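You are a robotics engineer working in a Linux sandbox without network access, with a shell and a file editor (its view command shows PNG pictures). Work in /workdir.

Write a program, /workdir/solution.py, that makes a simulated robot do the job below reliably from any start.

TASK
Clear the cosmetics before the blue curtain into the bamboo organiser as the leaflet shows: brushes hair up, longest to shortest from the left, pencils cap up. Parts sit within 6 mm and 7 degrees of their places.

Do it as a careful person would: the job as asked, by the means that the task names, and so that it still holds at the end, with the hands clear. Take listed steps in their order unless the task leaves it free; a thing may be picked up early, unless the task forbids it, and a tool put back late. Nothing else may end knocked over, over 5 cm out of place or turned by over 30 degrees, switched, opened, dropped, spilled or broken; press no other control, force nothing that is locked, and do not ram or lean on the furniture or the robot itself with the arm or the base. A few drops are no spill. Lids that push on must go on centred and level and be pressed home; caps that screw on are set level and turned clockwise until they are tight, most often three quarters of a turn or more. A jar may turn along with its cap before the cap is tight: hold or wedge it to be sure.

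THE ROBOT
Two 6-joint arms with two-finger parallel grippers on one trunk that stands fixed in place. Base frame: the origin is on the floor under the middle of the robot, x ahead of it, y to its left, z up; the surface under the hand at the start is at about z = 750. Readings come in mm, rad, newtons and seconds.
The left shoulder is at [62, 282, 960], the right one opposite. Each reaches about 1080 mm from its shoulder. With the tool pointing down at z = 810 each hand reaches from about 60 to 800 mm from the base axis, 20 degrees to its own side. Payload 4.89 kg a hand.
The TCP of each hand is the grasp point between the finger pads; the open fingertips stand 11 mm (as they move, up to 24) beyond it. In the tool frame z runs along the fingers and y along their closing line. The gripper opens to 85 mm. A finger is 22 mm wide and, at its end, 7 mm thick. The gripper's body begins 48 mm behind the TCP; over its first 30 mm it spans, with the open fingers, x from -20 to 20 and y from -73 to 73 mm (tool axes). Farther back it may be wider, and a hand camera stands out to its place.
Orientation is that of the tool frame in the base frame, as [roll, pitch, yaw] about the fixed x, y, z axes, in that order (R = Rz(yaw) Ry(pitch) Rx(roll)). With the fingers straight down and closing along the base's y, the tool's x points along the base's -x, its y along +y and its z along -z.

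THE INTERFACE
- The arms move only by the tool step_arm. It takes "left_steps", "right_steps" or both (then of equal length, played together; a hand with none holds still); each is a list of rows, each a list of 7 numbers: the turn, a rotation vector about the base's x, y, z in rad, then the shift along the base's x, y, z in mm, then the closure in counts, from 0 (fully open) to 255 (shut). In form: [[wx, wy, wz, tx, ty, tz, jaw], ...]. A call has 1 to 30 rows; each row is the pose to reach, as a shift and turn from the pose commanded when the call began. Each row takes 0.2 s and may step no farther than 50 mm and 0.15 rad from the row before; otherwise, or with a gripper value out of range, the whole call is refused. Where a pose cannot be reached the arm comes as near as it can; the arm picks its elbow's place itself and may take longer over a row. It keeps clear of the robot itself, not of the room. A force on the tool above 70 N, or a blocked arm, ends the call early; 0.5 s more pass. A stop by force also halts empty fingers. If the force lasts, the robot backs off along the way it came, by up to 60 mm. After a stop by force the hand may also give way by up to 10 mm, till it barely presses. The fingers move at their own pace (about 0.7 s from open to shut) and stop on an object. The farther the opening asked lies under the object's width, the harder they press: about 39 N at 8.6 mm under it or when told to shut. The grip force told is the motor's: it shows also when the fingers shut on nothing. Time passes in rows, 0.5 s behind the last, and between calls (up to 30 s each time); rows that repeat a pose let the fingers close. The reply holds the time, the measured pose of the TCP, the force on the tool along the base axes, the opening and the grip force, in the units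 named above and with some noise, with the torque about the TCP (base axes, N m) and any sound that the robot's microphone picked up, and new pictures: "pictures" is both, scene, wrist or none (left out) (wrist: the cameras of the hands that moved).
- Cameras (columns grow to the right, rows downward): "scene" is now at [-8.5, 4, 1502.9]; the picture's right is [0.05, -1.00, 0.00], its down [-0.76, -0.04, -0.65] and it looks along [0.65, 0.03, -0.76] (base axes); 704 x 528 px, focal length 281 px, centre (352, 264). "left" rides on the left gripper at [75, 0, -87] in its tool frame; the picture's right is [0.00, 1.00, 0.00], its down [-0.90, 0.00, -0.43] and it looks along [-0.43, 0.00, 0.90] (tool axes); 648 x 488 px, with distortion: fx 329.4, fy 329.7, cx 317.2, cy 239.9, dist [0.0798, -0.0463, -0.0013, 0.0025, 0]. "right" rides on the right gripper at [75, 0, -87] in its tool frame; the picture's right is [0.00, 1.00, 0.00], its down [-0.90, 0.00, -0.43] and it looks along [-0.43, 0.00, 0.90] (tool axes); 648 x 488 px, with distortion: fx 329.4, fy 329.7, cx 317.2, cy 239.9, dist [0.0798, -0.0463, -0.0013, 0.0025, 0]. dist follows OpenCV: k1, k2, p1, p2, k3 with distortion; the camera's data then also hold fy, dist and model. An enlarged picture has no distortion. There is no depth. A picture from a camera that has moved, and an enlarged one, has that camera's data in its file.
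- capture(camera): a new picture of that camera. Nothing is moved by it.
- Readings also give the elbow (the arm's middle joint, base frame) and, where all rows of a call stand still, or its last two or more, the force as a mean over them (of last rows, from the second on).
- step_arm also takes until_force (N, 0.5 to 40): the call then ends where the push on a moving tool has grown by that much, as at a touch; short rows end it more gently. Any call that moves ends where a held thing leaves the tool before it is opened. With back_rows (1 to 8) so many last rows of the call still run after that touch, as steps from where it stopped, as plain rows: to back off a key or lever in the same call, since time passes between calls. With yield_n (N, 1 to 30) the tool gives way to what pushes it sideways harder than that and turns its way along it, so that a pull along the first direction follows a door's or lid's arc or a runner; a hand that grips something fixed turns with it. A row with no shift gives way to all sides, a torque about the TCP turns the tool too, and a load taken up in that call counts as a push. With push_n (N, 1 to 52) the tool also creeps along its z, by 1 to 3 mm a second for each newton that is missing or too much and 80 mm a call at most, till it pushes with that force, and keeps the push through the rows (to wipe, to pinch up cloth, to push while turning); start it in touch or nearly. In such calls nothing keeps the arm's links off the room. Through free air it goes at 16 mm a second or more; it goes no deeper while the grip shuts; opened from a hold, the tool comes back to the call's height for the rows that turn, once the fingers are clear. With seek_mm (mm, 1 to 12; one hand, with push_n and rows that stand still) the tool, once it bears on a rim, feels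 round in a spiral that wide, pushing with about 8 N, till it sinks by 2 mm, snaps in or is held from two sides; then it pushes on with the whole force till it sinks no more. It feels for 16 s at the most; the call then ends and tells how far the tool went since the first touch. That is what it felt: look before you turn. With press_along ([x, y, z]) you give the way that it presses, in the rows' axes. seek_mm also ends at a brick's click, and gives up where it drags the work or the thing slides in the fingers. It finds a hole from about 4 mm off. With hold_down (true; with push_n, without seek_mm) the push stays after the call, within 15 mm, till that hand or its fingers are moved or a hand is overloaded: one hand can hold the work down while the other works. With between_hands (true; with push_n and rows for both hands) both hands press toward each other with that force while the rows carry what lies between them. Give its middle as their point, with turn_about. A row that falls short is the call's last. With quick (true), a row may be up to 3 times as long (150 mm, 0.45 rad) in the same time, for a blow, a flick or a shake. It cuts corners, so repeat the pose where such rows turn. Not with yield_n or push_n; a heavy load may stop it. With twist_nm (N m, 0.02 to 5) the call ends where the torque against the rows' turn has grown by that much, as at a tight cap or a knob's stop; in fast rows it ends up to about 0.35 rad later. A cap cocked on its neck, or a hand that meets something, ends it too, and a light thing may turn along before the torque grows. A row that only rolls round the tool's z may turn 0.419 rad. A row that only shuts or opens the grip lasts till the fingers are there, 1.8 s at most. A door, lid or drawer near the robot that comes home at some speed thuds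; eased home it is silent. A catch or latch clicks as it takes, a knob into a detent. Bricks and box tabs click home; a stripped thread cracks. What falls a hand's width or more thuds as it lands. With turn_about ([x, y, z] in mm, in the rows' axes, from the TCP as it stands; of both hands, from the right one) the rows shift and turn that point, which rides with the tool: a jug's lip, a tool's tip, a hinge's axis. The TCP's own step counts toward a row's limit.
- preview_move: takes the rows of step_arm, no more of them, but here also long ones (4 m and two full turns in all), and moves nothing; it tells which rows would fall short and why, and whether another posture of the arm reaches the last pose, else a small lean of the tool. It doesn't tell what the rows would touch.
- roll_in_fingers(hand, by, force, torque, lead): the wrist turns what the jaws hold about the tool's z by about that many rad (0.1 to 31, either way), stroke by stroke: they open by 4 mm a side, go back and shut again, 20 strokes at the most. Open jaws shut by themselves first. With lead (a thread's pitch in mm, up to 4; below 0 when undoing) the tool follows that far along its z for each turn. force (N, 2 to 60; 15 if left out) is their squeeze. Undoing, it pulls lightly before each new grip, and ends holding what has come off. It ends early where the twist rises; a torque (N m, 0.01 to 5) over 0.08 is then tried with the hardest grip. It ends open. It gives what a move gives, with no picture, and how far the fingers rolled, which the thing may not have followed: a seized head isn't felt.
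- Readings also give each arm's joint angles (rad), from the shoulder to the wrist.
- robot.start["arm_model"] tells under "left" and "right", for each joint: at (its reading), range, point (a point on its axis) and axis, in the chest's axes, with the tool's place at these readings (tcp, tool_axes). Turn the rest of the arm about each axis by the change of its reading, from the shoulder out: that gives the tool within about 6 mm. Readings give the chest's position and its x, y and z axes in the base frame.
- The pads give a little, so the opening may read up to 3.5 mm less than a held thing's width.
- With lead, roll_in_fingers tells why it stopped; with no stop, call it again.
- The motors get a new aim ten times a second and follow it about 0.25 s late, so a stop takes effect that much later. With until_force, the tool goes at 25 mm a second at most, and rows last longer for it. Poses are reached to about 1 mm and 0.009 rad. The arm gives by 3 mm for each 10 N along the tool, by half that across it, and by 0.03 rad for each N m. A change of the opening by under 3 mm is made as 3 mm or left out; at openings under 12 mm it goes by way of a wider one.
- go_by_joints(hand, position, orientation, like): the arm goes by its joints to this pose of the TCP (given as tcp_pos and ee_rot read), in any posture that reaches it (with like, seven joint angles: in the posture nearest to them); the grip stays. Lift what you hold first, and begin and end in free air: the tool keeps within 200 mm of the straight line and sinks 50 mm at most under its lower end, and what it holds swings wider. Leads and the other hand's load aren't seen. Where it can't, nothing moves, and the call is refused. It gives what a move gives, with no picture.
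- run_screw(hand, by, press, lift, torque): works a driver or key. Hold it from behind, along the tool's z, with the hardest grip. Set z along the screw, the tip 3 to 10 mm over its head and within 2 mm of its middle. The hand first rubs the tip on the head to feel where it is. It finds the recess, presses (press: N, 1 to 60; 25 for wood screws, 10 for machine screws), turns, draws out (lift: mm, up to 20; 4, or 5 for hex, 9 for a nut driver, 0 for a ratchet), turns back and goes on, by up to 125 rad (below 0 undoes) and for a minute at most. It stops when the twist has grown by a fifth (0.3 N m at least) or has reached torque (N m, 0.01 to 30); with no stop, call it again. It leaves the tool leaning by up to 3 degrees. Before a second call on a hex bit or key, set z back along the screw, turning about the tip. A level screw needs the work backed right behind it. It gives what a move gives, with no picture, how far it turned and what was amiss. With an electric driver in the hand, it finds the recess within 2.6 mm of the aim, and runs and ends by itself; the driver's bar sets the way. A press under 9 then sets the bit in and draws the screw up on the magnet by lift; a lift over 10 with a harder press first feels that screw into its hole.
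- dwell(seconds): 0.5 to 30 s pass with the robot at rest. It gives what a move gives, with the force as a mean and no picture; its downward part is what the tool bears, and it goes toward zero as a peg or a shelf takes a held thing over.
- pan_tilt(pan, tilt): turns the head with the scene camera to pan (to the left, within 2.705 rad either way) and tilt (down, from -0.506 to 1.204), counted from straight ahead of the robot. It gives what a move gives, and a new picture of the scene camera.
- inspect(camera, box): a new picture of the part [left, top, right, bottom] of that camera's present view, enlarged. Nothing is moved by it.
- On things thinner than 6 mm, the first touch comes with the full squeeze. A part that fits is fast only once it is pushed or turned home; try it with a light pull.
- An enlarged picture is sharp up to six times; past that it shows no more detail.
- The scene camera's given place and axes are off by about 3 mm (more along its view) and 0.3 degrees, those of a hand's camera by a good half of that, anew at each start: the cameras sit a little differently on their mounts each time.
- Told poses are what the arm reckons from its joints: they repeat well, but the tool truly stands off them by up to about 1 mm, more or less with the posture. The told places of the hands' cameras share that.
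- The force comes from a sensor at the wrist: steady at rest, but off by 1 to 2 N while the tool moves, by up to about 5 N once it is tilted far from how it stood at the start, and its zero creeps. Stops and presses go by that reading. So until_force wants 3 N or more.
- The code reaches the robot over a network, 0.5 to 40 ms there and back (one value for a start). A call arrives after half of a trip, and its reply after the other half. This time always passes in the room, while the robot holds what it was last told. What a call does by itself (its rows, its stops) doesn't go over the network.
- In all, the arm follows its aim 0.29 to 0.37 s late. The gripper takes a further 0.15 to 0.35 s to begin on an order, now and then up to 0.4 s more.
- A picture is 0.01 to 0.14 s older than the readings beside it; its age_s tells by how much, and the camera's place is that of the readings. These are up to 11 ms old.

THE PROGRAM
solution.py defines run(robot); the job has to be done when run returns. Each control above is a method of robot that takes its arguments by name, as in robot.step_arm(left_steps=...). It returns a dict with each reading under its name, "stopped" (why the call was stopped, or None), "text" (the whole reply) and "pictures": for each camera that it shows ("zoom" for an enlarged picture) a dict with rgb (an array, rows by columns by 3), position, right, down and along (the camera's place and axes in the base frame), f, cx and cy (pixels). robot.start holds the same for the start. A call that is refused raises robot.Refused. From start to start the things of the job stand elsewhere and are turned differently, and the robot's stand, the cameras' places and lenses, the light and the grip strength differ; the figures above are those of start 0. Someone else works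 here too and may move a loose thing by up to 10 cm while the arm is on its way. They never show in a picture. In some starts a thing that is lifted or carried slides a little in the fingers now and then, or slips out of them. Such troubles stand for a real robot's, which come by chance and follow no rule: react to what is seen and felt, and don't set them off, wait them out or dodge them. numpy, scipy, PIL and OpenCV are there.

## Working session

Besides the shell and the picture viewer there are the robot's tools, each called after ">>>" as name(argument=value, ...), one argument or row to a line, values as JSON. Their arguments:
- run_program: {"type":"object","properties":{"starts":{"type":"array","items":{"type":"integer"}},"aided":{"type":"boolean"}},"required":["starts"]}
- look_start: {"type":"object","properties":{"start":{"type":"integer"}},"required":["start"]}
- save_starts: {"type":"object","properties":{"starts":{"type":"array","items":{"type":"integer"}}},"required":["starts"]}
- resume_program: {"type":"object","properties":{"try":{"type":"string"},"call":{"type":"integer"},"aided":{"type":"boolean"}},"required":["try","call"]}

Start 0 reads:
t: 0.0
left_tcp_pos: [626.5, 295.3, 1006.4]
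left_ee_rot: [3.141, 0.0, -3.142]
left_contact_force: [0.0, 0.0, 0.0]
left_wrist_torque: [0.0, 0.0, 0.0]
left_grip_width: 85.3
left_grip_force: 0.0
left_joint angles: [-0.017, 0.222, 0.0, 1.677, 1.899, 1.571, -0.017]
left_elbow: [153.9, 415.0, 1375.0]
right_tcp_pos: [685.4, -262.2, 1009.1]
right_ee_rot: [-3.14, 0.0, -3.14]
right_contact_force: [0.0, 0.0, 0.0]
right_wrist_torque: [0.0, 0.0, 0.0]
right_grip_width: 85.3
right_grip_force: 0.0
right_joint angles: [0.038, 0.37, 0.0, 1.473, 1.841, 1.573, 0.037]
right_elbow: [213.2, -407.2, 1356.1]
chest position: [0.1, 0.1, 959.9]
chest axes: [[1.0, -0.0002, 0.0], [0.0002, 1.0, 0.0], [0.0, 0.0, 1.0]]
head pan, tilt: [0.052, 0.862]
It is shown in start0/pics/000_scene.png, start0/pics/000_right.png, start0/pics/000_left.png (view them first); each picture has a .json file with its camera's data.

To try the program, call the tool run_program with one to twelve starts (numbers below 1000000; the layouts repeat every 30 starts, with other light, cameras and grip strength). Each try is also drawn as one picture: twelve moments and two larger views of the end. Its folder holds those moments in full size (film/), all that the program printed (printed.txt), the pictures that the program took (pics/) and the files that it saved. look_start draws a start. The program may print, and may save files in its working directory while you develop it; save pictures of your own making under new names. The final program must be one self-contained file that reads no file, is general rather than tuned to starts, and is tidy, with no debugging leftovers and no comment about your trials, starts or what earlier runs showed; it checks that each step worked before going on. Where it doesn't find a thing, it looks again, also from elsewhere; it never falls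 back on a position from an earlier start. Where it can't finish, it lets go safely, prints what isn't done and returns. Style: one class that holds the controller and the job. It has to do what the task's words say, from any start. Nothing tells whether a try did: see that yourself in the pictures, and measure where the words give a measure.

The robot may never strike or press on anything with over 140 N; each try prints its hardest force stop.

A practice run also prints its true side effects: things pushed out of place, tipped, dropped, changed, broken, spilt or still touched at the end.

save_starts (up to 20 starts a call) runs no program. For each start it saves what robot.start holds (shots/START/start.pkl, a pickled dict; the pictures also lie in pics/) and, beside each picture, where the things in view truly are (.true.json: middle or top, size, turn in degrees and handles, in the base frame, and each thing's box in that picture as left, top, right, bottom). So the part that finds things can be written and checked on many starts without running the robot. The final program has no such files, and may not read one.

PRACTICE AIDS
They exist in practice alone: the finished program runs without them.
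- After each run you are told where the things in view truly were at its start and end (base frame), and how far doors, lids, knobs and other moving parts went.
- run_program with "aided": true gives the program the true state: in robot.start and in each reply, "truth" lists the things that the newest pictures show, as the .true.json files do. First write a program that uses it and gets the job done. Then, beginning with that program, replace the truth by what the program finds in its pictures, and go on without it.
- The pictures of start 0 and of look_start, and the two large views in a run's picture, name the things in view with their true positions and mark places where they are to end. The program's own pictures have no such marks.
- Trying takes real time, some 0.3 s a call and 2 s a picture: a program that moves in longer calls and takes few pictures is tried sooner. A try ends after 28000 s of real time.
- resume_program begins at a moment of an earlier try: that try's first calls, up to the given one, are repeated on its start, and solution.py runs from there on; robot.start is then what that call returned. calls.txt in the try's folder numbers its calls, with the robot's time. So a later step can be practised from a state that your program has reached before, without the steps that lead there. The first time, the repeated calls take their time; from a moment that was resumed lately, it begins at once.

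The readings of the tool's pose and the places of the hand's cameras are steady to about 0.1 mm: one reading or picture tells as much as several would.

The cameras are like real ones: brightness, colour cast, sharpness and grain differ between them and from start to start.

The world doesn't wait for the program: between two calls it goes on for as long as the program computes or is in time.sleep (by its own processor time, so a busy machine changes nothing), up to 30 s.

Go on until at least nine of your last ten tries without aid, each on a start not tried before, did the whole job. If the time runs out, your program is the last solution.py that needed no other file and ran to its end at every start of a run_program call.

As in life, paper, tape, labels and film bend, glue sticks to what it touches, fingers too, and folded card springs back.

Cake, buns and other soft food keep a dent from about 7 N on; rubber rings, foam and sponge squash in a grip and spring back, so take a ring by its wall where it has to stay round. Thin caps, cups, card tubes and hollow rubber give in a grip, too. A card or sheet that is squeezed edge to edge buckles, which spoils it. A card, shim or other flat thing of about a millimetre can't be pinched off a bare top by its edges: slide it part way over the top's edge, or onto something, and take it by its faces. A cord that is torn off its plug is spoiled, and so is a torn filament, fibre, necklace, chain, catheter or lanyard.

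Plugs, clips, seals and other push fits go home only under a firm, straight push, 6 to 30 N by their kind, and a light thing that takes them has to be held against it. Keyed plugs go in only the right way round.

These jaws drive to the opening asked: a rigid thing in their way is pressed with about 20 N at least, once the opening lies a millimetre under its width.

```bash
cd /workdir; ls -laR . | head -50; cat start0/pics/*.json; nproc; python3 -c "import cv2, scipy, numpy; print(cv2.__version__, scipy.__version__, numpy.__version__)"
```

```text
.:
total 16
drwxr-xr-x  4 agent agent 4096 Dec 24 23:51 .
drwxr-xr-x 22 root  root  4096 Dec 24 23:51 ..
drwxr-xr-x  2 agent agent 4096 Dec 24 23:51 pics
drwxr-xr-x  3 agent agent 4096 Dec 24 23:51 start0

./pics:
total 8
drwxr-xr-x 2 agent agent 4096 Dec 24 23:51 .
drwxr-xr-x 4 agent agent 4096 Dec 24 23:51 ..

./start0:
total 12
drwxr-xr-x 3 agent agent 4096 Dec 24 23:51 .
drwxr-xr-x 4 agent agent 4096 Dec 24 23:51 ..
drwxr-xr-x 2 agent agent 4096 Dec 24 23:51 pics

./start0/pics:
total 1424
drwxr-xr-x 2 agent agent   4096 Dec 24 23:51 .
drwxr-xr-x 3 agent agent   4096 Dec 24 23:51 ..
-rw-r--r-- 1 agent agent    272 Jan  1  1970 000_left.json
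-rw-r--r-- 1 agent agent 460205 Jan  1  1970 000_left.png
-rw-r--r-- 1 agent agent    275 Jan  1  1970 000_right.json
-rw-r--r-- 1 agent agent 406595 Jan  1  1970 000_right.png
-rw-r--r-- 1 agent agent    193 Jan  1  1970 000_scene.json
-rw-r--r-- 1 agent agent 562202 Jan  1  1970 000_scene.png
{"position": [550.8, 294.9, 1093.1], "right": [-0.0001, 1.0, -0.0004], "down": [0.903, 0.0003, 0.4297], "along": [0.4297, -0.0004, -0.903], "f": 329.4, "cx": 317.2, "cy": 239.9, "fy": 329.7, "dist": [0.0798, -0.0463, -0.0013, 0.0025, 0], "model": "radial", "age_s": 0.013}{"position": [609.9, -261.6, 1096.8], "right": [-0.0008, 1.0, -0.0012], "down": [0.9032, 0.0012, 0.4293], "along": [0.4293, -0.0007, -0.9032], "f": 329.4, "cx": 317.2, "cy": 239.9, "fy": 329.7, "dist": [0.0798, -0.0463, -0.0013, 0.0025, 0], "model": "radial", "age_s": 0.047}{"position": [-8.5, 4.0, 1502.9], "right": [0.0515, -0.9987, 0.0], "down": [-0.7584, -0.0391, -0.6506], "along": [0.6498, 0.0335, -0.7594], "f": 281.2, "cx": 352.0, "cy": 264.0, "age_s": 0.046}2
4.12.0 1.16.1 2.3.5
```

View /workdir/start0/pics/000_scene.png

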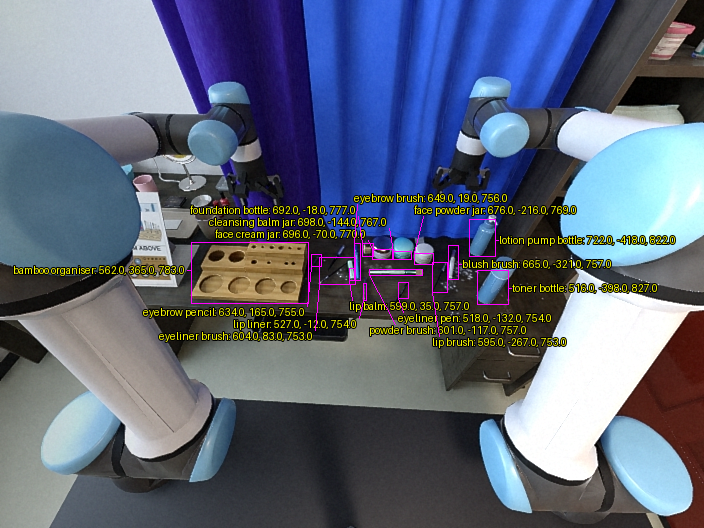

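View /workdir/start0/pics/000_right.png

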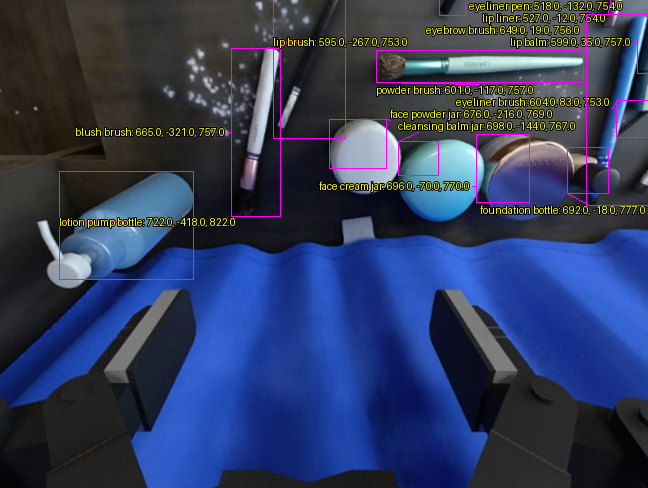

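View /workdir/start0/pics/000_left.png

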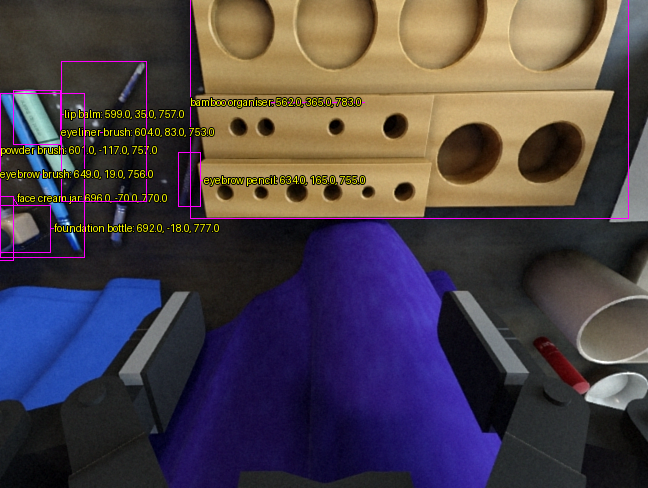

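>>> save_starts(
  starts=[0,1,2,3,4,5,6,7,8,9,10,11,12,13,14,15,16,17,18,19],
)

```text
shots/0: start.pkl, pics/000_scene.true.json, pics/000_right.true.json, pics/000_left.true.json
shots/1: start.pkl, pics/000_scene.true.json, pics/000_right.true.json, pics/000_left.true.json
shots/2: start.pkl, pics/000_scene.true.json, pics/000_right.true.json, pics/000_left.true.json
shots/3: start.pkl, pics/000_scene.true.json, pics/000_right.true.json, pics/000_left.true.json
shots/4: start.pkl, pics/000_scene.true.json, pics/000_right.true.json, pics/000_left.true.json
shots/5: start.pkl, pics/000_scene.true.json, pics/000_right.true.json, pics/000_left.true.json
shots/6: start.pkl, pics/000_scene.true.json, pics/000_right.true.json, pics/000_left.true.json
shots/7: start.pkl, pics/000_scene.true.json, pics/000_right.true.json, pics/000_left.true.json
shots/8: start.pkl, pics/000_scene.true.json, pics/000_right.true.json, pics/000_left.true.json
shots/9: start.pkl, pics/000_scene.true.json, pics/000_right.true.json, pics/000_left.true.json
shots/10: start.pkl, pics/000_scene.true.json, pics/000_right.true.json, pics/000_left.true.json
shots/11: start.pkl, pics/000_scene.true.json, pics/000_right.true.json, pics/000_left.true.json
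shots/12: start.pkl, pics/000_scene.true.json, pics/000_right.true.json, pics/000_left.true.json
shots/13: start.pkl, pics/000_scene.true.json, pics/000_right.true.json, pics/000_left.true.json
shots/14: start.pkl, pics/000_scene.true.json, pics/000_right.true.json, pics/000_left.true.json
shots/15: start.pkl, pics/000_scene.true.json, pics/000_right.true.json, pics/000_left.true.json
shots/16: start.pkl, pics/000_scene.true.json, pics/000_right.true.json, pics/000_left.true.json
shots/17: start.pkl, pics/000_scene.true.json, pics/000_right.true.json, pics/000_left.true.json
shots/18: start.pkl, pics/000_scene.true.json, pics/000_right.true.json, pics/000_left.true.json
shots/19: start.pkl, pics/000_scene.true.json, pics/000_right.true.json, pics/000_left.true.json
```

>>> look_start(
  start=1,
)

```text
t: 0.0
left_tcp_pos: [571.4, 162.9, 1046.7]
left_ee_rot: [-3.142, 0.0, 3.14]
left_contact_force: [0.0, 0.0, 0.0]
left_wrist_torque: [0.0, 0.0, 0.0]
left_grip_width: 85.2
left_grip_force: 0.0
left_joint angles: [0.229, 0.176, 0.0, 1.625, 1.801, 1.571, 0.229]
left_elbow: [131.0, 396.1, 1378.0]
right_tcp_pos: [624.5, -276.3, 1096.1]
right_ee_rot: [-3.142, 0.0, 3.141]
right_contact_force: [0.0, 0.0, 0.0]
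right_wrist_torque: [0.0, 0.0, 0.0]
right_grip_width: 85.2
right_grip_force: 0.1
right_joint angles: [0.017, 0.182, 0.0, 1.491, 1.672, 1.571, 0.017]
right_elbow: [137.0, -412.0, 1378.1]
chest position: [-0.0, 0.1, 959.9]
chest axes: [[1.0, -0.0002, 0.0], [0.0002, 1.0, 0.0], [0.0, 0.0, 1.0]]
head pan, tilt: [0.051, 0.827]
pictures: runs/002_start1/pics/000_scene.png, runs/002_start1/pics/000_right.png, runs/002_start1/pics/000_left.png
```

>>> save_starts(
  starts=[20,21,22,23,24,25,26,27,28,29],
)

```text
shots/20: start.pkl, pics/000_scene.true.json, pics/000_right.true.json, pics/000_left.true.json
shots/21: start.pkl, pics/000_scene.true.json, pics/000_right.true.json, pics/000_left.true.json
shots/22: start.pkl, pics/000_scene.true.json, pics/000_right.true.json, pics/000_left.true.json
shots/23: start.pkl, pics/000_scene.true.json, pics/000_right.true.json, pics/000_left.true.json
shots/24: start.pkl, pics/000_scene.true.json, pics/000_right.true.json, pics/000_left.true.json
shots/25: start.pkl, pics/000_scene.true.json, pics/000_right.true.json, pics/000_left.true.json
shots/26: start.pkl, pics/000_scene.true.json, pics/000_right.true.json, pics/000_left.true.json
shots/27: start.pkl, pics/000_scene.true.json, pics/000_right.true.json, pics/000_left.true.json
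shots/28: start.pkl, pics/000_scene.true.json, pics/000_right.true.json, pics/000_left.true.json
shots/29: start.pkl, pics/000_scene.true.json, pics/000_right.true.json, pics/000_left.true.json
```

```bash
cd /workdir; ls -R shots/0; cat shots/0/pics/000_scene.true.json; echo; python3 -c "
import pickle
d=pickle.load(open('shots/0/start.pkl','rb'))
for k,v in d.items():
    if k=='pictures':
        for c,p in v.items(): print(c,{a:(b if a!='rgb' else b.shape) for a,b in p.items()})
    else: print(k,v)
"
```

```text
shots/0:
pics
start.pkl

shots/0/pics:
000_left.json
000_left.png
000_left.true.json
000_right.json
000_right.png
000_right.true.json
000_scene.json
000_scene.png
000_scene.true.json
{"time_s": 0.0, "things": [{"name": "bamboo organiser", "centre": [562.0, 365.0, 783.0], "size": [340.0, 200.0, 66.0], "yaw": -90.0, "tilt": 0, "foot_top_z": [750.0, 816.0], "box": [191, 242, 308, 303]}, {"name": "face cream jar", "centre": [696.0, -70.0, 770.0], "size": [70.0, 70.0, 41.0], "yaw": -70.0, "tilt": 0, "foot_top_z": [750.0, 791.0], "box": [372, 249, 392, 259]}, {"name": "cleansing balm jar", "centre": [698.0, -144.0, 767.0], "size": [64.0, 64.0, 35.0], "yaw": -90.0, "tilt": 0, "foot_top_z": [750.0, 785.0], "box": [393, 251, 411, 259]}, {"name": "face powder jar", "centre": [676.0, -216.0, 769.0], "size": [62.0, 62.0, 39.0], "yaw": -100.0, "tilt": 0, "foot_top_z": [750.0, 789.0], "box": [414, 253, 433, 264]}, {"name": "foundation bottle", "centre": [692.0, -18.0, 777.0], "size": [34.0, 34.0, 54.0], "yaw": -84.0, "tilt": 0, "foot_top_z": [750.0, 804.0], "box": [362, 243, 373, 256]}, {"name": "toner bottle", "centre": [516.0, -398.0, 827.0], "size": [49.0, 49.0, 154.0], "yaw": 160.0, "tilt": 0, "foot_top_z": [750.0, 904.0], "box": [477, 270, 508, 304]}, {"name": "lotion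 pump bottle", "centre": [722.0, -418.0, 822.0], "size": [50.0, 50.0, 144.0], "yaw": 101.0, "tilt": 0, "foot_top_z": [750.0, 894.0], "box": [469, 219, 495, 256]}, {"name": "lip balm", "centre": [599.0, 35.0, 757.0], "size": [14.0, 12.0, 73.0], "yaw": -174.0, "tilt": 90, "foot_top_z": [750.0, 764.0], "box": [349, 268, 355, 280]}, {"name": "eyeliner pen", "centre": [518.0, -132.0, 754.0], "size": [8.0, 8.0, 99.0], "yaw": -31.0, "tilt": 90, "foot_top_z": [750.0, 758.0], "box": [398, 282, 408, 298]}, {"name": "eyebrow pencil", "centre": [634.0, 165.0, 755.0], "size": [10.0, 10.0, 78.0], "yaw": 65.0, "tilt": 90, "foot_top_z": [750.0, 760.0], "box": [311, 254, 321, 266]}, {"name": "lip liner", "centre": [527.0, -12.0, 754.0], "size": [8.0, 8.0, 84.0], "yaw": 178.0, "tilt": 90, "foot_top_z": [750.0, 758.0], "box": [363, 283, 366, 300]}, {"name": "powder brush", "centre": [601.0, -117.0, 757.0], "size": [21.0, 21.0, 182.0], "yaw": 91.0, "tilt": 87, "foot_top_z": [742.0, 771.0], "box": [369, 269, 422, 275]}, {"name": "eyeliner brush", "centre": [604.0, 83.0, 753.0], "size": [6.0, 6.0, 172.0], "yaw": -37.0, "tilt": 89, "foot_top_z": [749.0, 757.0], "box": [319, 257, 355, 284]}, {"name": "eyebrow brush", "centre": [649.0, 19.0, 756.0], "size": [11.0, 11.0, 169.0], "yaw": -85.0, "tilt": 90, "foot_top_z": [750.0, 761.0], "box": [354, 243, 360, 280]}, {"name": "blush brush", "centre": [665.0, -321.0, 757.0], "size": [16.0, 22.0, 161.0], "yaw": 165.0, "tilt": 89, "foot_top_z": [748.0, 766.0], "box": [448, 245, 458, 279]}, {"name": "lip brush", "centre": [595.0, -267.0, 753.0], "size": [7.0, 7.0, 150.0], "yaw": 153.0, "tilt": 89, "foot_top_z": [749.0, 758.0], "box": [432, 262, 447, 292]}]}
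stopped None
text t: 0.0
left_tcp_pos: [626.5, 295.3, 1006.4]
left_ee_rot: [3.141, 0.0, -3.142]
left_contact_force: [0.0, 0.0, 0.0]
left_wrist_torque: [0.0, 0.0, 0.0]
left_grip_width: 85.3
left_grip_force: 0.0
left_joint angles: [-0.017, 0.222, 0.0, 1.677, 1.899, 1.571, -0.017]
left_elbow: [153.9, 415.0, 1375.0]
right_tcp_pos: [685.4, -262.2, 1009.1]
right_ee_rot: [-3.14, 0.0, -3.14]
right_contact_force: [0.0, 0.0, 0.0]
right_wrist_torque: [0.0, 0.0, 0.0]
right_grip_width: 85.3
right_grip_force: 0.0
right_joint angles: [0.038, 0.37, 0.0, 1.473, 1.841, 1.573, 0.037]
right_elbow: [213.2, -407.2, 1356.1]
chest position: [0.1, 0.1, 959.9]
chest axes: [[1.0, -0.0002, 0.0], [0.0002, 1.0, 0.0], [0.0, 0.0, 1.0]]
head pan, tilt: [0.052, 0.862]
t 0.0
left_tcp_pos [626.5, 295.3, 1006.4]
left_ee_rot [3.141, 0.0, -3.142]
left_contact_force [0.0, 0.0, 0.0]
left_wrist_torque [0.0, 0.0, 0.0]
left_grip_width 85.3
left_grip_force 0.0
left_joint angles [-0.017, 0.222, 0.0, 1.677, 1.899, 1.571, -0.017]
left_elbow [153.9, 415.0, 1375.0]
right_tcp_pos [685.4, -262.2, 1009.1]
right_ee_rot [-3.14, 0.0, -3.14]
right_contact_force [0.0, 0.0, 0.0]
right_wrist_torque [0.0, 0.0, 0.0]
right_grip_width 85.3
right_grip_force 0.0
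right_joint angles [0.038, 0.37, 0.0, 1.473, 1.841, 1.573, 0.037]
right_elbow [213.2, -407.2, 1356.1]
chest position [0.1, 0.1, 959.9]
chest axes [[1.0, -0.0002, 0.0], [0.0002, 1.0, 0.0], [0.0, 0.0, 1.0]]
head pan, tilt [0.052, 0.862]
scene {'position': array([  -8.5,    4. , 1502.9]), 'right': array([ 0.0515, -0.9987,  0.    ]), 'down': array([-0.7584, -0.0391, -0.6506]), 'along': array([ 0.6498,  0.0335, -0.7594]), 'f': 281.2, 'cx': 352.0, 'cy': 264.0, 'age_s': 0.046, 'rgb': (528, 704, 3)}
right {'position': array([ 609.9, -261.6, 1096.8]), 'right': array([-8.0e-04,  1.0e+00, -1.2e-03]), 'down': array([0.9032, 0.0012, 0.4293]), 'along': array([ 4.293e-01, -7.000e-04, -9.032e-01]), 'f': 329.4, 'cx': 317.2, 'cy': 239.9, 'fy': 329.7, 'dist': array([ 0.0798, -0.0463, -0.0013,  0.0025,  0.    ]), 'model': 'radial', 'age_s': 0.047, 'rgb': (488, 648, 3)}
left {'position': array([ 550.8,  294.9, 1093.1]), 'right': array([-1.e-04,  1.e+00, -4.e-04]), 'down': array([9.030e-01, 3.000e-04, 4.297e-01]), 'along': array([ 4.297e-01, -4.000e-04, -9.030e-01]), 'f': 329.4, 'cx': 317.2, 'cy': 239.9, 'fy': 329.7, 'dist': array([ 0.0798, -0.0463, -0.0013,  0.0025,  0.    ]), 'model': 'radial', 'age_s': 0.013, 'rgb': (488, 648, 3)}
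arm_model {'left': {'at': [-0.01658, 0.22148, 0.0, 1.67761, 1.89909, 1.57062, -0.01658], 'range': [[-2.96706, 2.96706], [-1.65806, 1.95477], [0.0, 0.0], [0.03491, 2.86234], [-1.15192, 4.76475], [-2.96706, 2.96706], [-3.05433, 3.05433]], 'point': [[60.0, 420.0, 0.0], [62.3, 282.0, 0.0], [62.3, 282.0, 0.0], [153.5, 414.6, 414.6], [524.5, 420.7, 288.2], [526.6, 293.8, 288.2], [626.6, 295.4, 188.2]], 'axis': [[0.0, 0.0, -1.0], [-0.0167, 0.9999, 0.0], [0.0, 0.0, 0.0], [-0.0167, 0.9999, 0.0], [0.0167, -0.9999, 0.0], [0.9999, 0.0167, 0.0], [0.0, 0.0001, 1.0]], 'slides': [False, False, False, False, False, False, False], 'tcp': [626.6, 295.4, 46.2], 'tool_axes': [[-1.0, -0.0001, 0.0], [-0.0001, 1.0, -0.0001], [0.0, -0.0001, -1.0]]}, 'right': {'at': [0.03857, 0.36984, 0.0, 1.47236, 1.84132, 1.57184, 0.03752], 'range': [[-2.96706, 2.96706], [-1.65806, 1.95477], [0.0, 0.0], [0.03491, 2.86234], [-1.15192, 4.76475], [-2.96706, 2.96706], [-3.05433, 3.05433]], 'point': [[60.0, -420.0, 0.0], [54.7, -282.1, 0.0], [54.7, -282.1, 0.0], [213.2, -407.1, 396.3], [590.6, -392.5, 291.2], [585.7, -265.6, 291.2], [685.6, -261.9, 191.1]], 'axis': [[0.0, 0.0, 1.0], [-0.0385, 0.9993, 0.0], [0.0, 0.0, 0.0], [-0.0385, 0.9993, 0.0], [0.0385, -0.9993, 0.0], [-0.9993, -0.0385, 0.0008], [-0.0008, -0.001, -1.0]], 'slides': [False, False, False, False, False, False, False], 'tcp': [685.4, -262.0, 49.0], 'tool_axes': [[-1.0, -0.0011, 0.0008], [-0.0011, 1.0, -0.001], [-0.0008, -0.001, -1.0]]}}
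```

View /workdir/runs/002_start1/pics/000_scene.png

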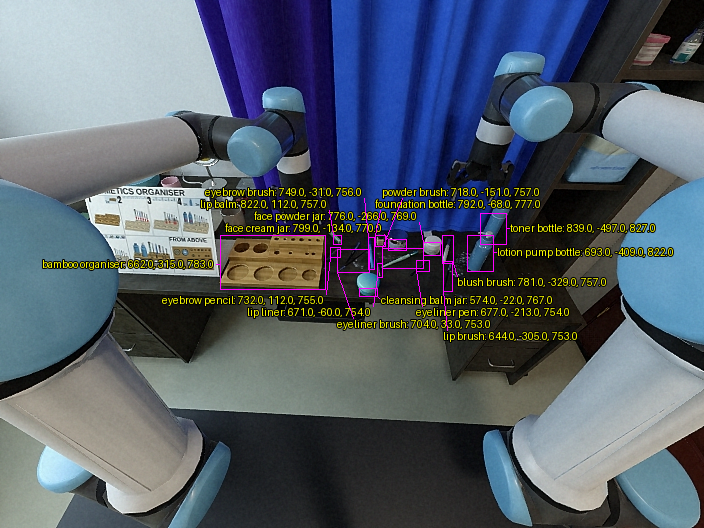

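```bash
cd /workdir; cat > tab.py <<'E'
import json,pickle,glob
import numpy as np
allt={}
for s in range(30):
    d={}
    for c in ('scene','left','right'):
        for t in json.load(open(f'shots/{s}/pics/000_{c}.true.json'))['things']:
            d[t['name']]=t
    allt[s]=d
names=sorted({n for d in allt.values() for n in d})
for n in names:
    print(n)
    for s in range(30):
        t=allt[s].get(n)
        if t: print('   ',s,t['centre'],t['size'],t['yaw'],t['tilt'],t['foot_top_z'], {k:v for k,v in t.items() if k not in('name','centre','size','yaw','tilt','foot_top_z','box')} or '')
        else: print('   ',s,None)
E
python3 tab.py | tr -d ',' | sed 's/\.0//g' | head -260
```

```text
bamboo organiser
    0 [562 365 783] [340 200 66] -90 0 [750 816] 
    1 [662 315 783] [340 200 66] -90 0 [750 816] 
    2 [712 265 783] [340 200 66] -90 0 [750 816] 
    3 [651 418 783] [340 200 66] -90 0 [750 816] 
    4 [612 265 783] [340 200 66] -90 0 [750 816] 
    5 [662 315 783] [340 200 66] -90 0 [750 816] 
    6 [712 415 783] [340 200 66] -90 0 [750 816] 
    7 [612 365 783] [340 200 66] -90 0 [750 816] 
    8 [612 365 783] [340 200 66] -90 0 [750 816] 
    9 [662 465 783] [340 200 66] -90 0 [750 816] 
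    10 [662 365 783] [340 200 66] -90 0 [750 816] 
    11 [612 315 783] [340 200 66] -90 0 [750 816] 
    12 [562 365 783] [340 200 66] -90 0 [750 816] 
    13 [512 315 783] [340 200 66] -90 0 [750 816] 
    14 [612 315 783] [340 200 66] -90 0 [750 816] 
    15 [563 417 783] [340 200 66] -90 0 [750 816] 
    16 [657 417 783] [340 200 66] -90 0 [750 816] 
    17 [662 465 783] [340 200 66] -90 0 [750 816] 
    18 [562 265 783] [340 200 66] -90 0 [750 816] 
    19 [712 365 783] [340 200 66] -90 0 [750 816] 
    20 [562 365 783] [340 200 66] -90 0 [750 816] 
    21 [662 365 783] [340 200 66] -90 0 [750 816] 
    22 [562 315 783] [340 200 66] -90 0 [750 816] 
    23 [662 365 783] [340 200 66] -90 0 [750 816] 
    24 [512 265 783] [340 200 66] -90 0 [750 816] 
    25 [512 415 783] [340 200 66] -90 0 [750 816] 
    26 [712 315 783] [340 200 66] -90 0 [750 816] 
    27 [512 415 783] [340 200 66] -90 0 [750 816] 
    28 [712 315 783] [340 200 66] -90 0 [750 816] 
    29 [612 315 783] [340 200 66] -90 0 [750 816] 
blush brush
    0 [665 -321 757] [16 22 161] 165 89 [748 766] 
    1 [781 -329 757] [16 22 161] 160 89 [748 766] 
    2 [831 -379 757] [16 22 161] 160 89 [748 766] 
    3 [742 -197 757] [16 22 161] 158 89 [748 766] 
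    4 [731 -384 757] [16 22 161] 159 89 [748 766] 
    5 [781 -329 757] [16 22 161] 160 89 [748 766] 
    6 [831 -229 757] [16 22 161] 160 89 [748 766] 
    7 [698 -263 757] [16 22 161] 166 89 [748 766] 
    8 [731 -279 757] [16 22 161] 160 89 [748 766] 
    9 [781 -179 757] [16 22 161] 160 89 [748 766] 
    10 [758 -267 757] [16 22 161] 165 89 [748 766] 
    11 [711 -309 757] [16 22 161] 158 89 [748 766] 
    12 [681 -285 757] [16 22 161] 163 89 [748 766] 
    13 [631 -329 757] [16 22 161] 160 89 [748 766] 
    14 [731 -329 757] [16 22 161] 160 89 [748 766] 
    15 [618 -201 757] [16 22 161] 155 89 [748 766] 
    16 [781 -228 757] [16 22 161] 160 89 [748 766] 
    17 [781 -179 757] [16 22 161] 160 89 [748 766] 
    18 [687 -380 757] [16 22 161] 169 89 [748 766] 
    19 [840 -286 757] [16 22 161] 158 89 [748 766] 
    20 [664 -274 757] [16 22 161] 165 89 [748 766] 
    21 [781 -279 757] [16 22 161] 160 89 [748 766] 
    22 [681 -329 757] [16 22 161] 160 89 [748 766] 
    23 [778 -311 757] [16 22 161] -179 89 [748 766] 
    24 [631 -378 757] [16 22 161] 160 89 [748 766] 
    25 [614 -223 757] [16 22 161] 165 89 [748 766] 
    26 [832 -333 757] [16 22 161] 163 89 [748 766] 
    27 [619 -204 757] [16 22 161] 180 89 [748 766] 
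    28 [833 -329 757] [16 22 161] 161 89 [748 766] 
    29 [727 -327 757] [16 22 161] 165 89 [748 766] 
cleansing balm jar
    0 [698 -144 767] [64 64 35] -90 0 [750 785] 
    1 [574 -22 767] [64 64 35] -168 0 [750 785] 
    2 [848 -244 767] [64 64 35] -90 0 [750 785] 
    3 [798 -94 767] [64 64 35] -90 0 [750 785] 
    4 [748 -244 767] [64 64 35] -90 0 [750 785] 
    5 [798 -194 767] [64 64 35] -90 0 [750 785] 
    6 [848 -94 767] [64 64 35] -90 0 [750 785] 
    7 [763 -155 767] [64 64 35] -97 0 [750 785] 
    8 [748 -144 767] [64 64 35] -90 0 [750 785] 
    9 [669 -288 767] [64 64 35] 83 0 [750 785] 
    10 [806 -94 767] [64 64 35] -93 0 [750 785] 
    11 [759 -197 767] [64 64 35] -99 0 [750 785] 
    12 [698 -144 767] [64 64 35] -90 0 [750 785] 
    13 [648 -194 767] [64 64 35] -90 0 [750 785] 
    14 [748 -194 767] [64 64 35] -90 0 [750 785] 
    15 [705 -100 767] [64 64 35] -95 0 [750 785] 
    16 [798 -93 767] [64 64 35] -90 0 [750 785] 
    17 [798 -44 767] [64 64 35] -90 0 [750 785] 
    18 [698 -244 767] [64 64 35] -90 0 [750 785] 
    19 [848 -144 767] [64 64 35] -90 0 [750 785] 
    20 [698 -144 767] [64 64 35] -90 0 [750 785] 
    21 [640 -394 767] [64 64 35] 31 0 [750 785] 
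    22 [698 -194 767] [64 64 35] -90 0 [750 785] 
    23 [798 -144 767] [64 64 35] -90 0 [750 785] 
    24 [648 -243 767] [64 64 35] -90 0 [750 785] 
    25 [648 -94 767] [64 64 35] -90 0 [750 785] 
    26 [848 -194 767] [64 64 35] -90 0 [750 785] 
    27 [648 -94 767] [64 64 35] -90 0 [750 785] 
    28 [859 -176 767] [64 64 35] -83 0 [750 785] 
    29 [757 -210 767] [64 64 35] -91 0 [750 785] 
eyebrow brush
    0 [649 19 756] [11 11 169] -85 90 [750 761] 
    1 [749 -31 756] [11 11 169] -85 90 [750 761] 
    2 [799 -81 756] [11 11 169] -85 90 [750 761] 
    3 [749 69 756] [11 11 169] -85 90 [750 761] 
    4 [699 -81 756] [11 11 169] -85 90 [750 761] 
    5 [749 -31 756] [11 11 169] -85 90 [750 761] 
    6 [799 69 756] [11 11 169] -85 90 [750 761] 
    7 [699 19 756] [11 11 169] -85 90 [750 761] 
    8 [699 19 756] [11 11 169] -85 90 [750 761] 
    9 [749 119 756] [11 11 169] -85 90 [750 761] 
    10 [749 19 756] [11 11 169] -85 90 [750 761] 
    11 [699 -31 756] [11 11 169] -85 90 [750 761] 
    12 [649 19 756] [11 11 169] -85 90 [750 761] 
    13 [599 -31 756] [11 11 169] -85 90 [750 761] 
    14 [699 -31 756] [11 11 169] -85 90 [750 761] 
    15 [649 69 756] [11 11 169] -85 90 [750 761] 
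    16 [749 69 756] [11 11 169] -85 90 [750 761] 
    17 [749 119 756] [11 11 169] -85 90 [750 761] 
    18 [649 -81 756] [11 11 169] -85 90 [750 761] 
    19 [799 19 756] [11 11 169] -85 90 [750 761] 
    20 [649 19 756] [11 11 169] -85 90 [750 761] 
    21 [749 19 756] [11 11 169] -85 90 [750 761] 
    22 [649 -31 756] [11 11 169] -85 90 [750 761] 
    23 [749 19 756] [11 11 169] -85 90 [750 761] 
    24 [599 -81 756] [11 11 169] -85 90 [750 761] 
    25 [599 69 756] [11 11 169] -85 90 [750 761] 
    26 [799 -31 756] [11 11 169] -85 90 [750 761] 
    27 [599 69 756] [11 11 169] -85 90 [750 761] 
    28 [799 -31 756] [11 11 169] -85 90 [750 761] 
    29 [699 -31 756] [11 11 169] -85 90 [750 761] 
eyebrow pencil
    0 [634 165 755] [10 10 78] 65 90 [750 760] 
    1 [732 112 755] [10 10 78] 58 90 [750 760] 
    2 [802 63 755] [10 10 78] 64 90 [750 760] 
    3 [732 212 755] [10 10 78] 58 90 [750 760] 
    4 [682 62 755] [10 10 78] 58 90 [750 760] 
    5 [732 112 755] [10 10 78] 58 90 [750 760] 
    6 [851 229 755] [10 10 78] 86 90 [750 760] 
    7 [722 169 755] [10 10 78] 74 90 [750 760] 
    8 [682 162 755] [10 10 78] 58 90 [750 760] 
    9 [767 264 755] [10 10 78] 62 90 [750 760] 
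    10 [732 162 755] [10 10 78] 58 90 [750 760] 
    11 [682 112 755] [10 10 78] 58 90 [750 760] 
    12 [663 163 755] [10 10 78] 69 90 [750 760] 
    13 [605 115 755] [10 10 78] 70 90 [750 760] 
    14 [704 116 755] [10 10 78] 83 90 [750 760] 
    15 [632 212 755] [10 10 78] 58 90 [750 760] 
    16 [740 210 755] [10 10 78] 68 90 [750 760] 
    17 [745 264 755] [10 10 78] 63 90 [750 760] 
    18 [632 63 755] [10 10 78] 60 90 [750 760] 
    19 [782 162 755] [10 10 78] 58 90 [750 760] 
    20 [665 161 755] [10 10 78] 82 90 [750 760] 
    21 [768 162 755] [10 10 78] 65 90 [750 760] 
    22 [663 106 755] [10 10 78] 77 90 [750 760] 
    23 [732 162 755] [10 10 78] 58 90 [750 760] 
    24 [582 62 755] [10 10 78] 58 90 [750 760] 
    25 [631 219 755] [10 10 78] 72 90 [750 760] 
    26 [782 112 755] [10 10 78] 58 90 [750 760] 
    27 [582 212 755] [10 10 78] 58 90 [750 760] 
    28 [816 116 755] [10 10 78] 72 90 [750 760] 
    29 [682 112 755] [10 10 78] 58 90 [750 760] 
eyeliner brush
    0 [604 83 753] [6 6 172] -37 89 [749 757] 
    1 [704 33 753] [6 6 172] -37 89 [749 757] 
    2 [754 -17 753] [6 6 172] -37 89 [749 757] 
    3 [704 133 753] [6 6 172] -37 89 [749 757] 
    4 [654 -17 753] [6 6 172] -37 89 [749 757] 
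    5 [704 33 753] [6 6 172] -37 89 [749 757] 
    6 [754 133 753] [6 6 172] -37 89 [749 757] 
    7 [654 83 753] [6 6 172] -37 89 [749 757] 
    8 [654 83 753] [6 6 172] -37 89 [749 757] 
    9 [704 183 753] [6 6 172] -37 89 [749 757] 
    10 [704 83 753] [6 6 172] -37 89 [749 757] 
    11 [654 33 753] [6 6 172] -37 89 [749 757] 
    12 [604 83 753] [6 6 172] -37 89 [749 757] 
    13 [554 33 753] [6 6 172] -37 89 [749 757] 
    14 [654 33 753] [6 6 172] -43 89 [749 757] 
    15 [604 133 753] [6 6 172] -37 89 [749 757] 
    16 [704 133 753] [6 6 172] -37 89 [749 757] 
    17 [704 183 753] [6 6 172] -37 89 [749 757] 
    18 [604 -17 753] [6 6 172] -37 89 [749 757] 
    19 [754 83 753] [6 6 172] -37 89 [749 757] 
    20 [604 83 753] [6 6 172] -37 89 [749 757] 
    21 [704 83 753] [6 6 172] -37 89 [749 757] 
    22 [604 33 753] [6 6 172] -37 89 [749 757] 
    23 [704 83 753] [6 6 172] -37 89 [749 757] 
    24 [554 -17 753] [6 6 172] -37 89 [749 757] 
    25 [554 133 753] [6 6 172] -37 89 [749 757] 
    26 [754 33 753] [6 6 172] -37 89 [749 757] 
    27 [554 133 753] [6 6 172] -37 89 [749 757] 
    28 [754 33 753] [6 6 172] -37 89 [749 757] 
    29 [654 33 753] [6 6 172] -37 89 [749 757] 
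eyeliner pen
    0 [518 -132 754] [8 8 99] -31 90 [750 758] 
    1 [677 -213 754] [8 8 99] -47 90 [750 758] 
    2 [655 -226 754] [8 8 99] -56 90 [750 758] 
    3 [606 -56 754] [8 8 99] -24 90 [750 758] 
    4 [569 -261 754] [8 8 99] -33 90 [750 758] 
    5 [607 -199 754] [8 8 99] -19 90 [750 758] 
    6 [659 -122 754] [8 8 99] -25 90 [750 758] 
    7 [555 -145 754] [8 8 99] -24 90 [750 758] 
    8 [588 -130 754] [8 8 99] -19 90 [750 758] 
    9 [631 -82 754] [8 8 99] -32 90 [750 758] 
    10 [630 -163 754] [8 8 99] -36 90 [750 758] 
    11 [571 -157 754] [8 8 99] -59 90 [750 758] 
    12 [566 -171 754] [8 8 99] -14 90 [750 758] 
    13 [463 -140 754] [8 8 99] -73 90 [750 758] 
    14 [565 -155 754] [8 8 99] -30 90 [750 758] 
    15 [525 -25 754] [8 8 99] -48 90 [750 758] 
    16 [628 -149 754] [8 8 99] -17 90 [750 758] 
    17 [601 -20 754] [8 8 99] -38 90 [750 758] 
    18 [537 -175 754] [8 8 99] -40 90 [750 758] 
    19 [664 -161 754] [8 8 99] -55 90 [750 758] 
    20 [567 -169 754] [8 8 99] -18 90 [750 758] 
    21 [623 -146 754] [8 8 99] -20 90 [750 758] 
    22 [519 -184 754] [8 8 99] -36 90 [750 758] 
    23 [611 -170 754] [8 8 99] -25 90 [750 758] 
    24 [508 -266 754] [8 8 99] -34 90 [750 758] 
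    25 [466 -131 754] [8 8 99] -36 90 [750 758] 
    26 [663 -203 754] [8 8 99] -47 90 [750 758] 
    27 [455 -125 754] [8 8 99] -24 90 [750 758] 
    28 [666 -126 754] [8 8 99] -17 90 [750 758] 
    29 [579 -163 754] [8 8 99] -52 90 [750 758] 
face cream jar
    0 [696 -70 770] [70 70 41] -70 0 [750 791] 
    1 [799 -134 770] [70 70 41] -60 0 [750 791] 
    2 [635 5 770] [70 70 41] 2 0 [750 791] 
    3 [796 -20 770] [70 70 41] -70 0 [750 791] 
    4 [745 -170 770] [70 70 41] -70 0 [750 791] 
    5 [795 -120 770] [70 70 41] -70 0 [750 791] 
    6 [846 -20 770] [70 70 41] -70 0 [750 791] 
    7 [771 -82 770] [70 70 41] -77 0 [750 791] 
    8 [746 -70 770] [70 70 41] -70 0 [750 791] 
    9 [773 -5 770] [70 70 41] -87 0 [750 791] 
    10 [571 -57 770] [70 70 41] 5 0 [750 791] 
    11 [768 -124 770] [70 70 41] -79 0 [750 791] 
    12 [696 -70 770] [70 70 41] -70 0 [750 791] 
    13 [645 -120 770] [70 70 41] -70 0 [750 791] 
    14 [745 -120 770] [70 70 41] -70 0 [750 791] 
    15 [710 -26 770] [70 70 41] -76 0 [750 791] 
    16 [796 -20 770] [70 70 41] -70 0 [750 791] 
    17 [796 30 770] [70 70 41] -70 0 [750 791] 
    18 [472 11 770] [70 70 41] -94 0 [750 791] 
    19 [846 -70 770] [70 70 41] -70 0 [750 791] 
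    20 [696 -70 770] [70 70 41] -70 0 [750 791] 
    21 [807 -84 770] [70 70 41] -70 0 [750 791] 
    22 [480 81 770] [70 70 41] 171 0 [750 791] 
    23 [796 -70 770] [70 70 41] -70 0 [750 791] 
    24 [646 -170 770] [70 70 41] -70 0 [750 791] 
    25 [646 -20 770] [70 70 41] -70 0 [750 791] 
    26 [845 -120 770] [70 70 41] -70 0 [750 791] 
    27 [645 -20 770] [70 70 41] -70 0 [750 791] 
    28 [633 86 770] [70 70 41] 11 0 [750 791] 
    29 [757 -136 770] [70 70 41] -71 0 [750 791] 
face powder jar
    0 [676 -216 769] [62 62 39] -100 0 [750 789] 
    1 [776 -266 769] [62 62 39] -100 0 [750 789] 
    2 [826 -316 769] [62 62 39] -100 0 [750 789] 
    3 [626 -340 769] [62 62 39] -46 0 [750 789] 
    4 [726 -316 769] [62 62 39] -100 0 [750 789] 
    5 [706 -444 769] [62 62 39] 108 0 [750 789] 
    6 [826 -166 769] [62 62 39] -100 0 [750 789] 
    7 [523 -234 769] [62 62 39] 179 0 [750 789] 
    8 [726 -216 769] [62 62 39] -100 0 [750 789] 
    9 [776 -116 769] [62 62 39] -100 0 [750 789] 
    10 [685 -381 769] [62 62 39] -115 0 [750 789] 
```

```bash
cd /workdir; cat > solution.py <<'E'
import numpy as np
def run(robot):
    r=robot.pan_tilt(pan=0.75, tilt=0.7)
    r=robot.inspect(camera='scene', box=[200,150,500,375])
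    r=robot.inspect(camera='scene', box=[280,200,420,305])
    r=robot.pan_tilt(pan=0.0, tilt=0.85)
    r=robot.inspect(camera='scene', box=[200,170,376,302])
    r=robot.inspect(camera='scene', box=[340,170,516,302])
    print(r['text'])
    print({k:(v if k!='rgb' else v.shape) for k,v in r['pictures']['zoom'].items()})
E
```

```text
(no output)
```

>>> run_program(
  starts=[1],
)

```text
start 1: the program ran to its end; ended at 3 s after 6 calls; force stops 0; side effects: none; picture: runs/004_start1/film.png
truly, at the start (base frame, mm): bamboo organiser middle [662.0, 315.0, 783.0], turned -90.0 degrees; face cream jar middle [799.0, -134.0, 770.0], turned -60.0 degrees; cleansing balm jar middle [574.0, -22.0, 767.0], turned -168.0 degrees; face powder jar middle [776.0, -266.0, 769.0], turned -100.0 degrees; foundation bottle middle [792.0, -68.0, 777.0], turned -84.0 degrees; toner bottle middle [839.0, -497.0, 827.0], turned 159.0 degrees; lotion pump bottle middle [693.0, -409.0, 822.0], turned -4.0 degrees; lip balm middle [822.0, 112.0, 757.0], turned -147.0 degrees; eyeliner pen middle [677.0, -213.0, 754.0], turned -47.0 degrees; eyebrow pencil middle [732.0, 112.0, 755.0], turned 58.0 degrees; lip liner middle [671.0, -60.0, 754.0], turned -173.0 degrees; powder brush middle [718.0, -151.0, 757.0], turned 120.0 degrees; eyeliner brush middle [704.0, 33.0, 753.0], turned -37.0 degrees; eyebrow brush middle [749.0, -31.0, 756.0], turned -85.0 degrees; blush brush middle [781.0, -329.0, 757.0], turned 160.0 degrees; lip brush middle [644.0, -305.0, 753.0], turned 160.0 degrees
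truly, at the end (base frame, mm): bamboo organiser middle [662.0, 315.0, 783.0], turned -90.0 degrees; face cream jar middle [799.0, -134.0, 770.0], turned -60.0 degrees; cleansing balm jar middle [574.0, -22.0, 767.0], turned -168.0 degrees; face powder jar middle [776.0, -266.0, 769.0], turned -100.0 degrees; foundation bottle middle [792.0, -68.0, 777.0], turned -84.0 degrees; toner bottle middle [839.0, -497.0, 827.0], turned 159.0 degrees; lotion pump bottle middle [693.0, -409.0, 822.0], turned -4.0 degrees; lip balm middle [822.0, 112.0, 757.0], turned -147.0 degrees; eyeliner pen middle [677.0, -213.0, 754.0], turned -47.0 degrees; eyebrow pencil middle [732.0, 112.0, 755.0], turned 58.0 degrees; lip liner middle [671.0, -60.0, 754.0], turned -173.0 degrees; powder brush middle [718.0, -151.0, 757.0], turned 120.0 degrees; eyeliner brush middle [704.0, 33.0, 753.0], turned -37.0 degrees; eyebrow brush middle [749.0, -31.0, 756.0], turned -85.0 degrees; blush brush middle [781.0, -329.0, 757.0], turned 160.0 degrees; lip brush middle [644.0, -305.0, 753.0], turned 160.0 degrees
4.00 times; it has an f, cx and cy of its own
{'position': array([  -7.8,    0. , 1503.9]), 'right': array([ 5.e-04, -1.e+00,  0.e+00]), 'down': array([-7.511e-01, -4.000e-04, -6.602e-01]), 'along': array([ 6.602e-01,  3.000e-04, -7.511e-01]), 'f': 1103.8, 'cx': 48.0, 'cy': 376.0, 'age_s': 0.123, 'rgb': (528, 704, 3)}
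```

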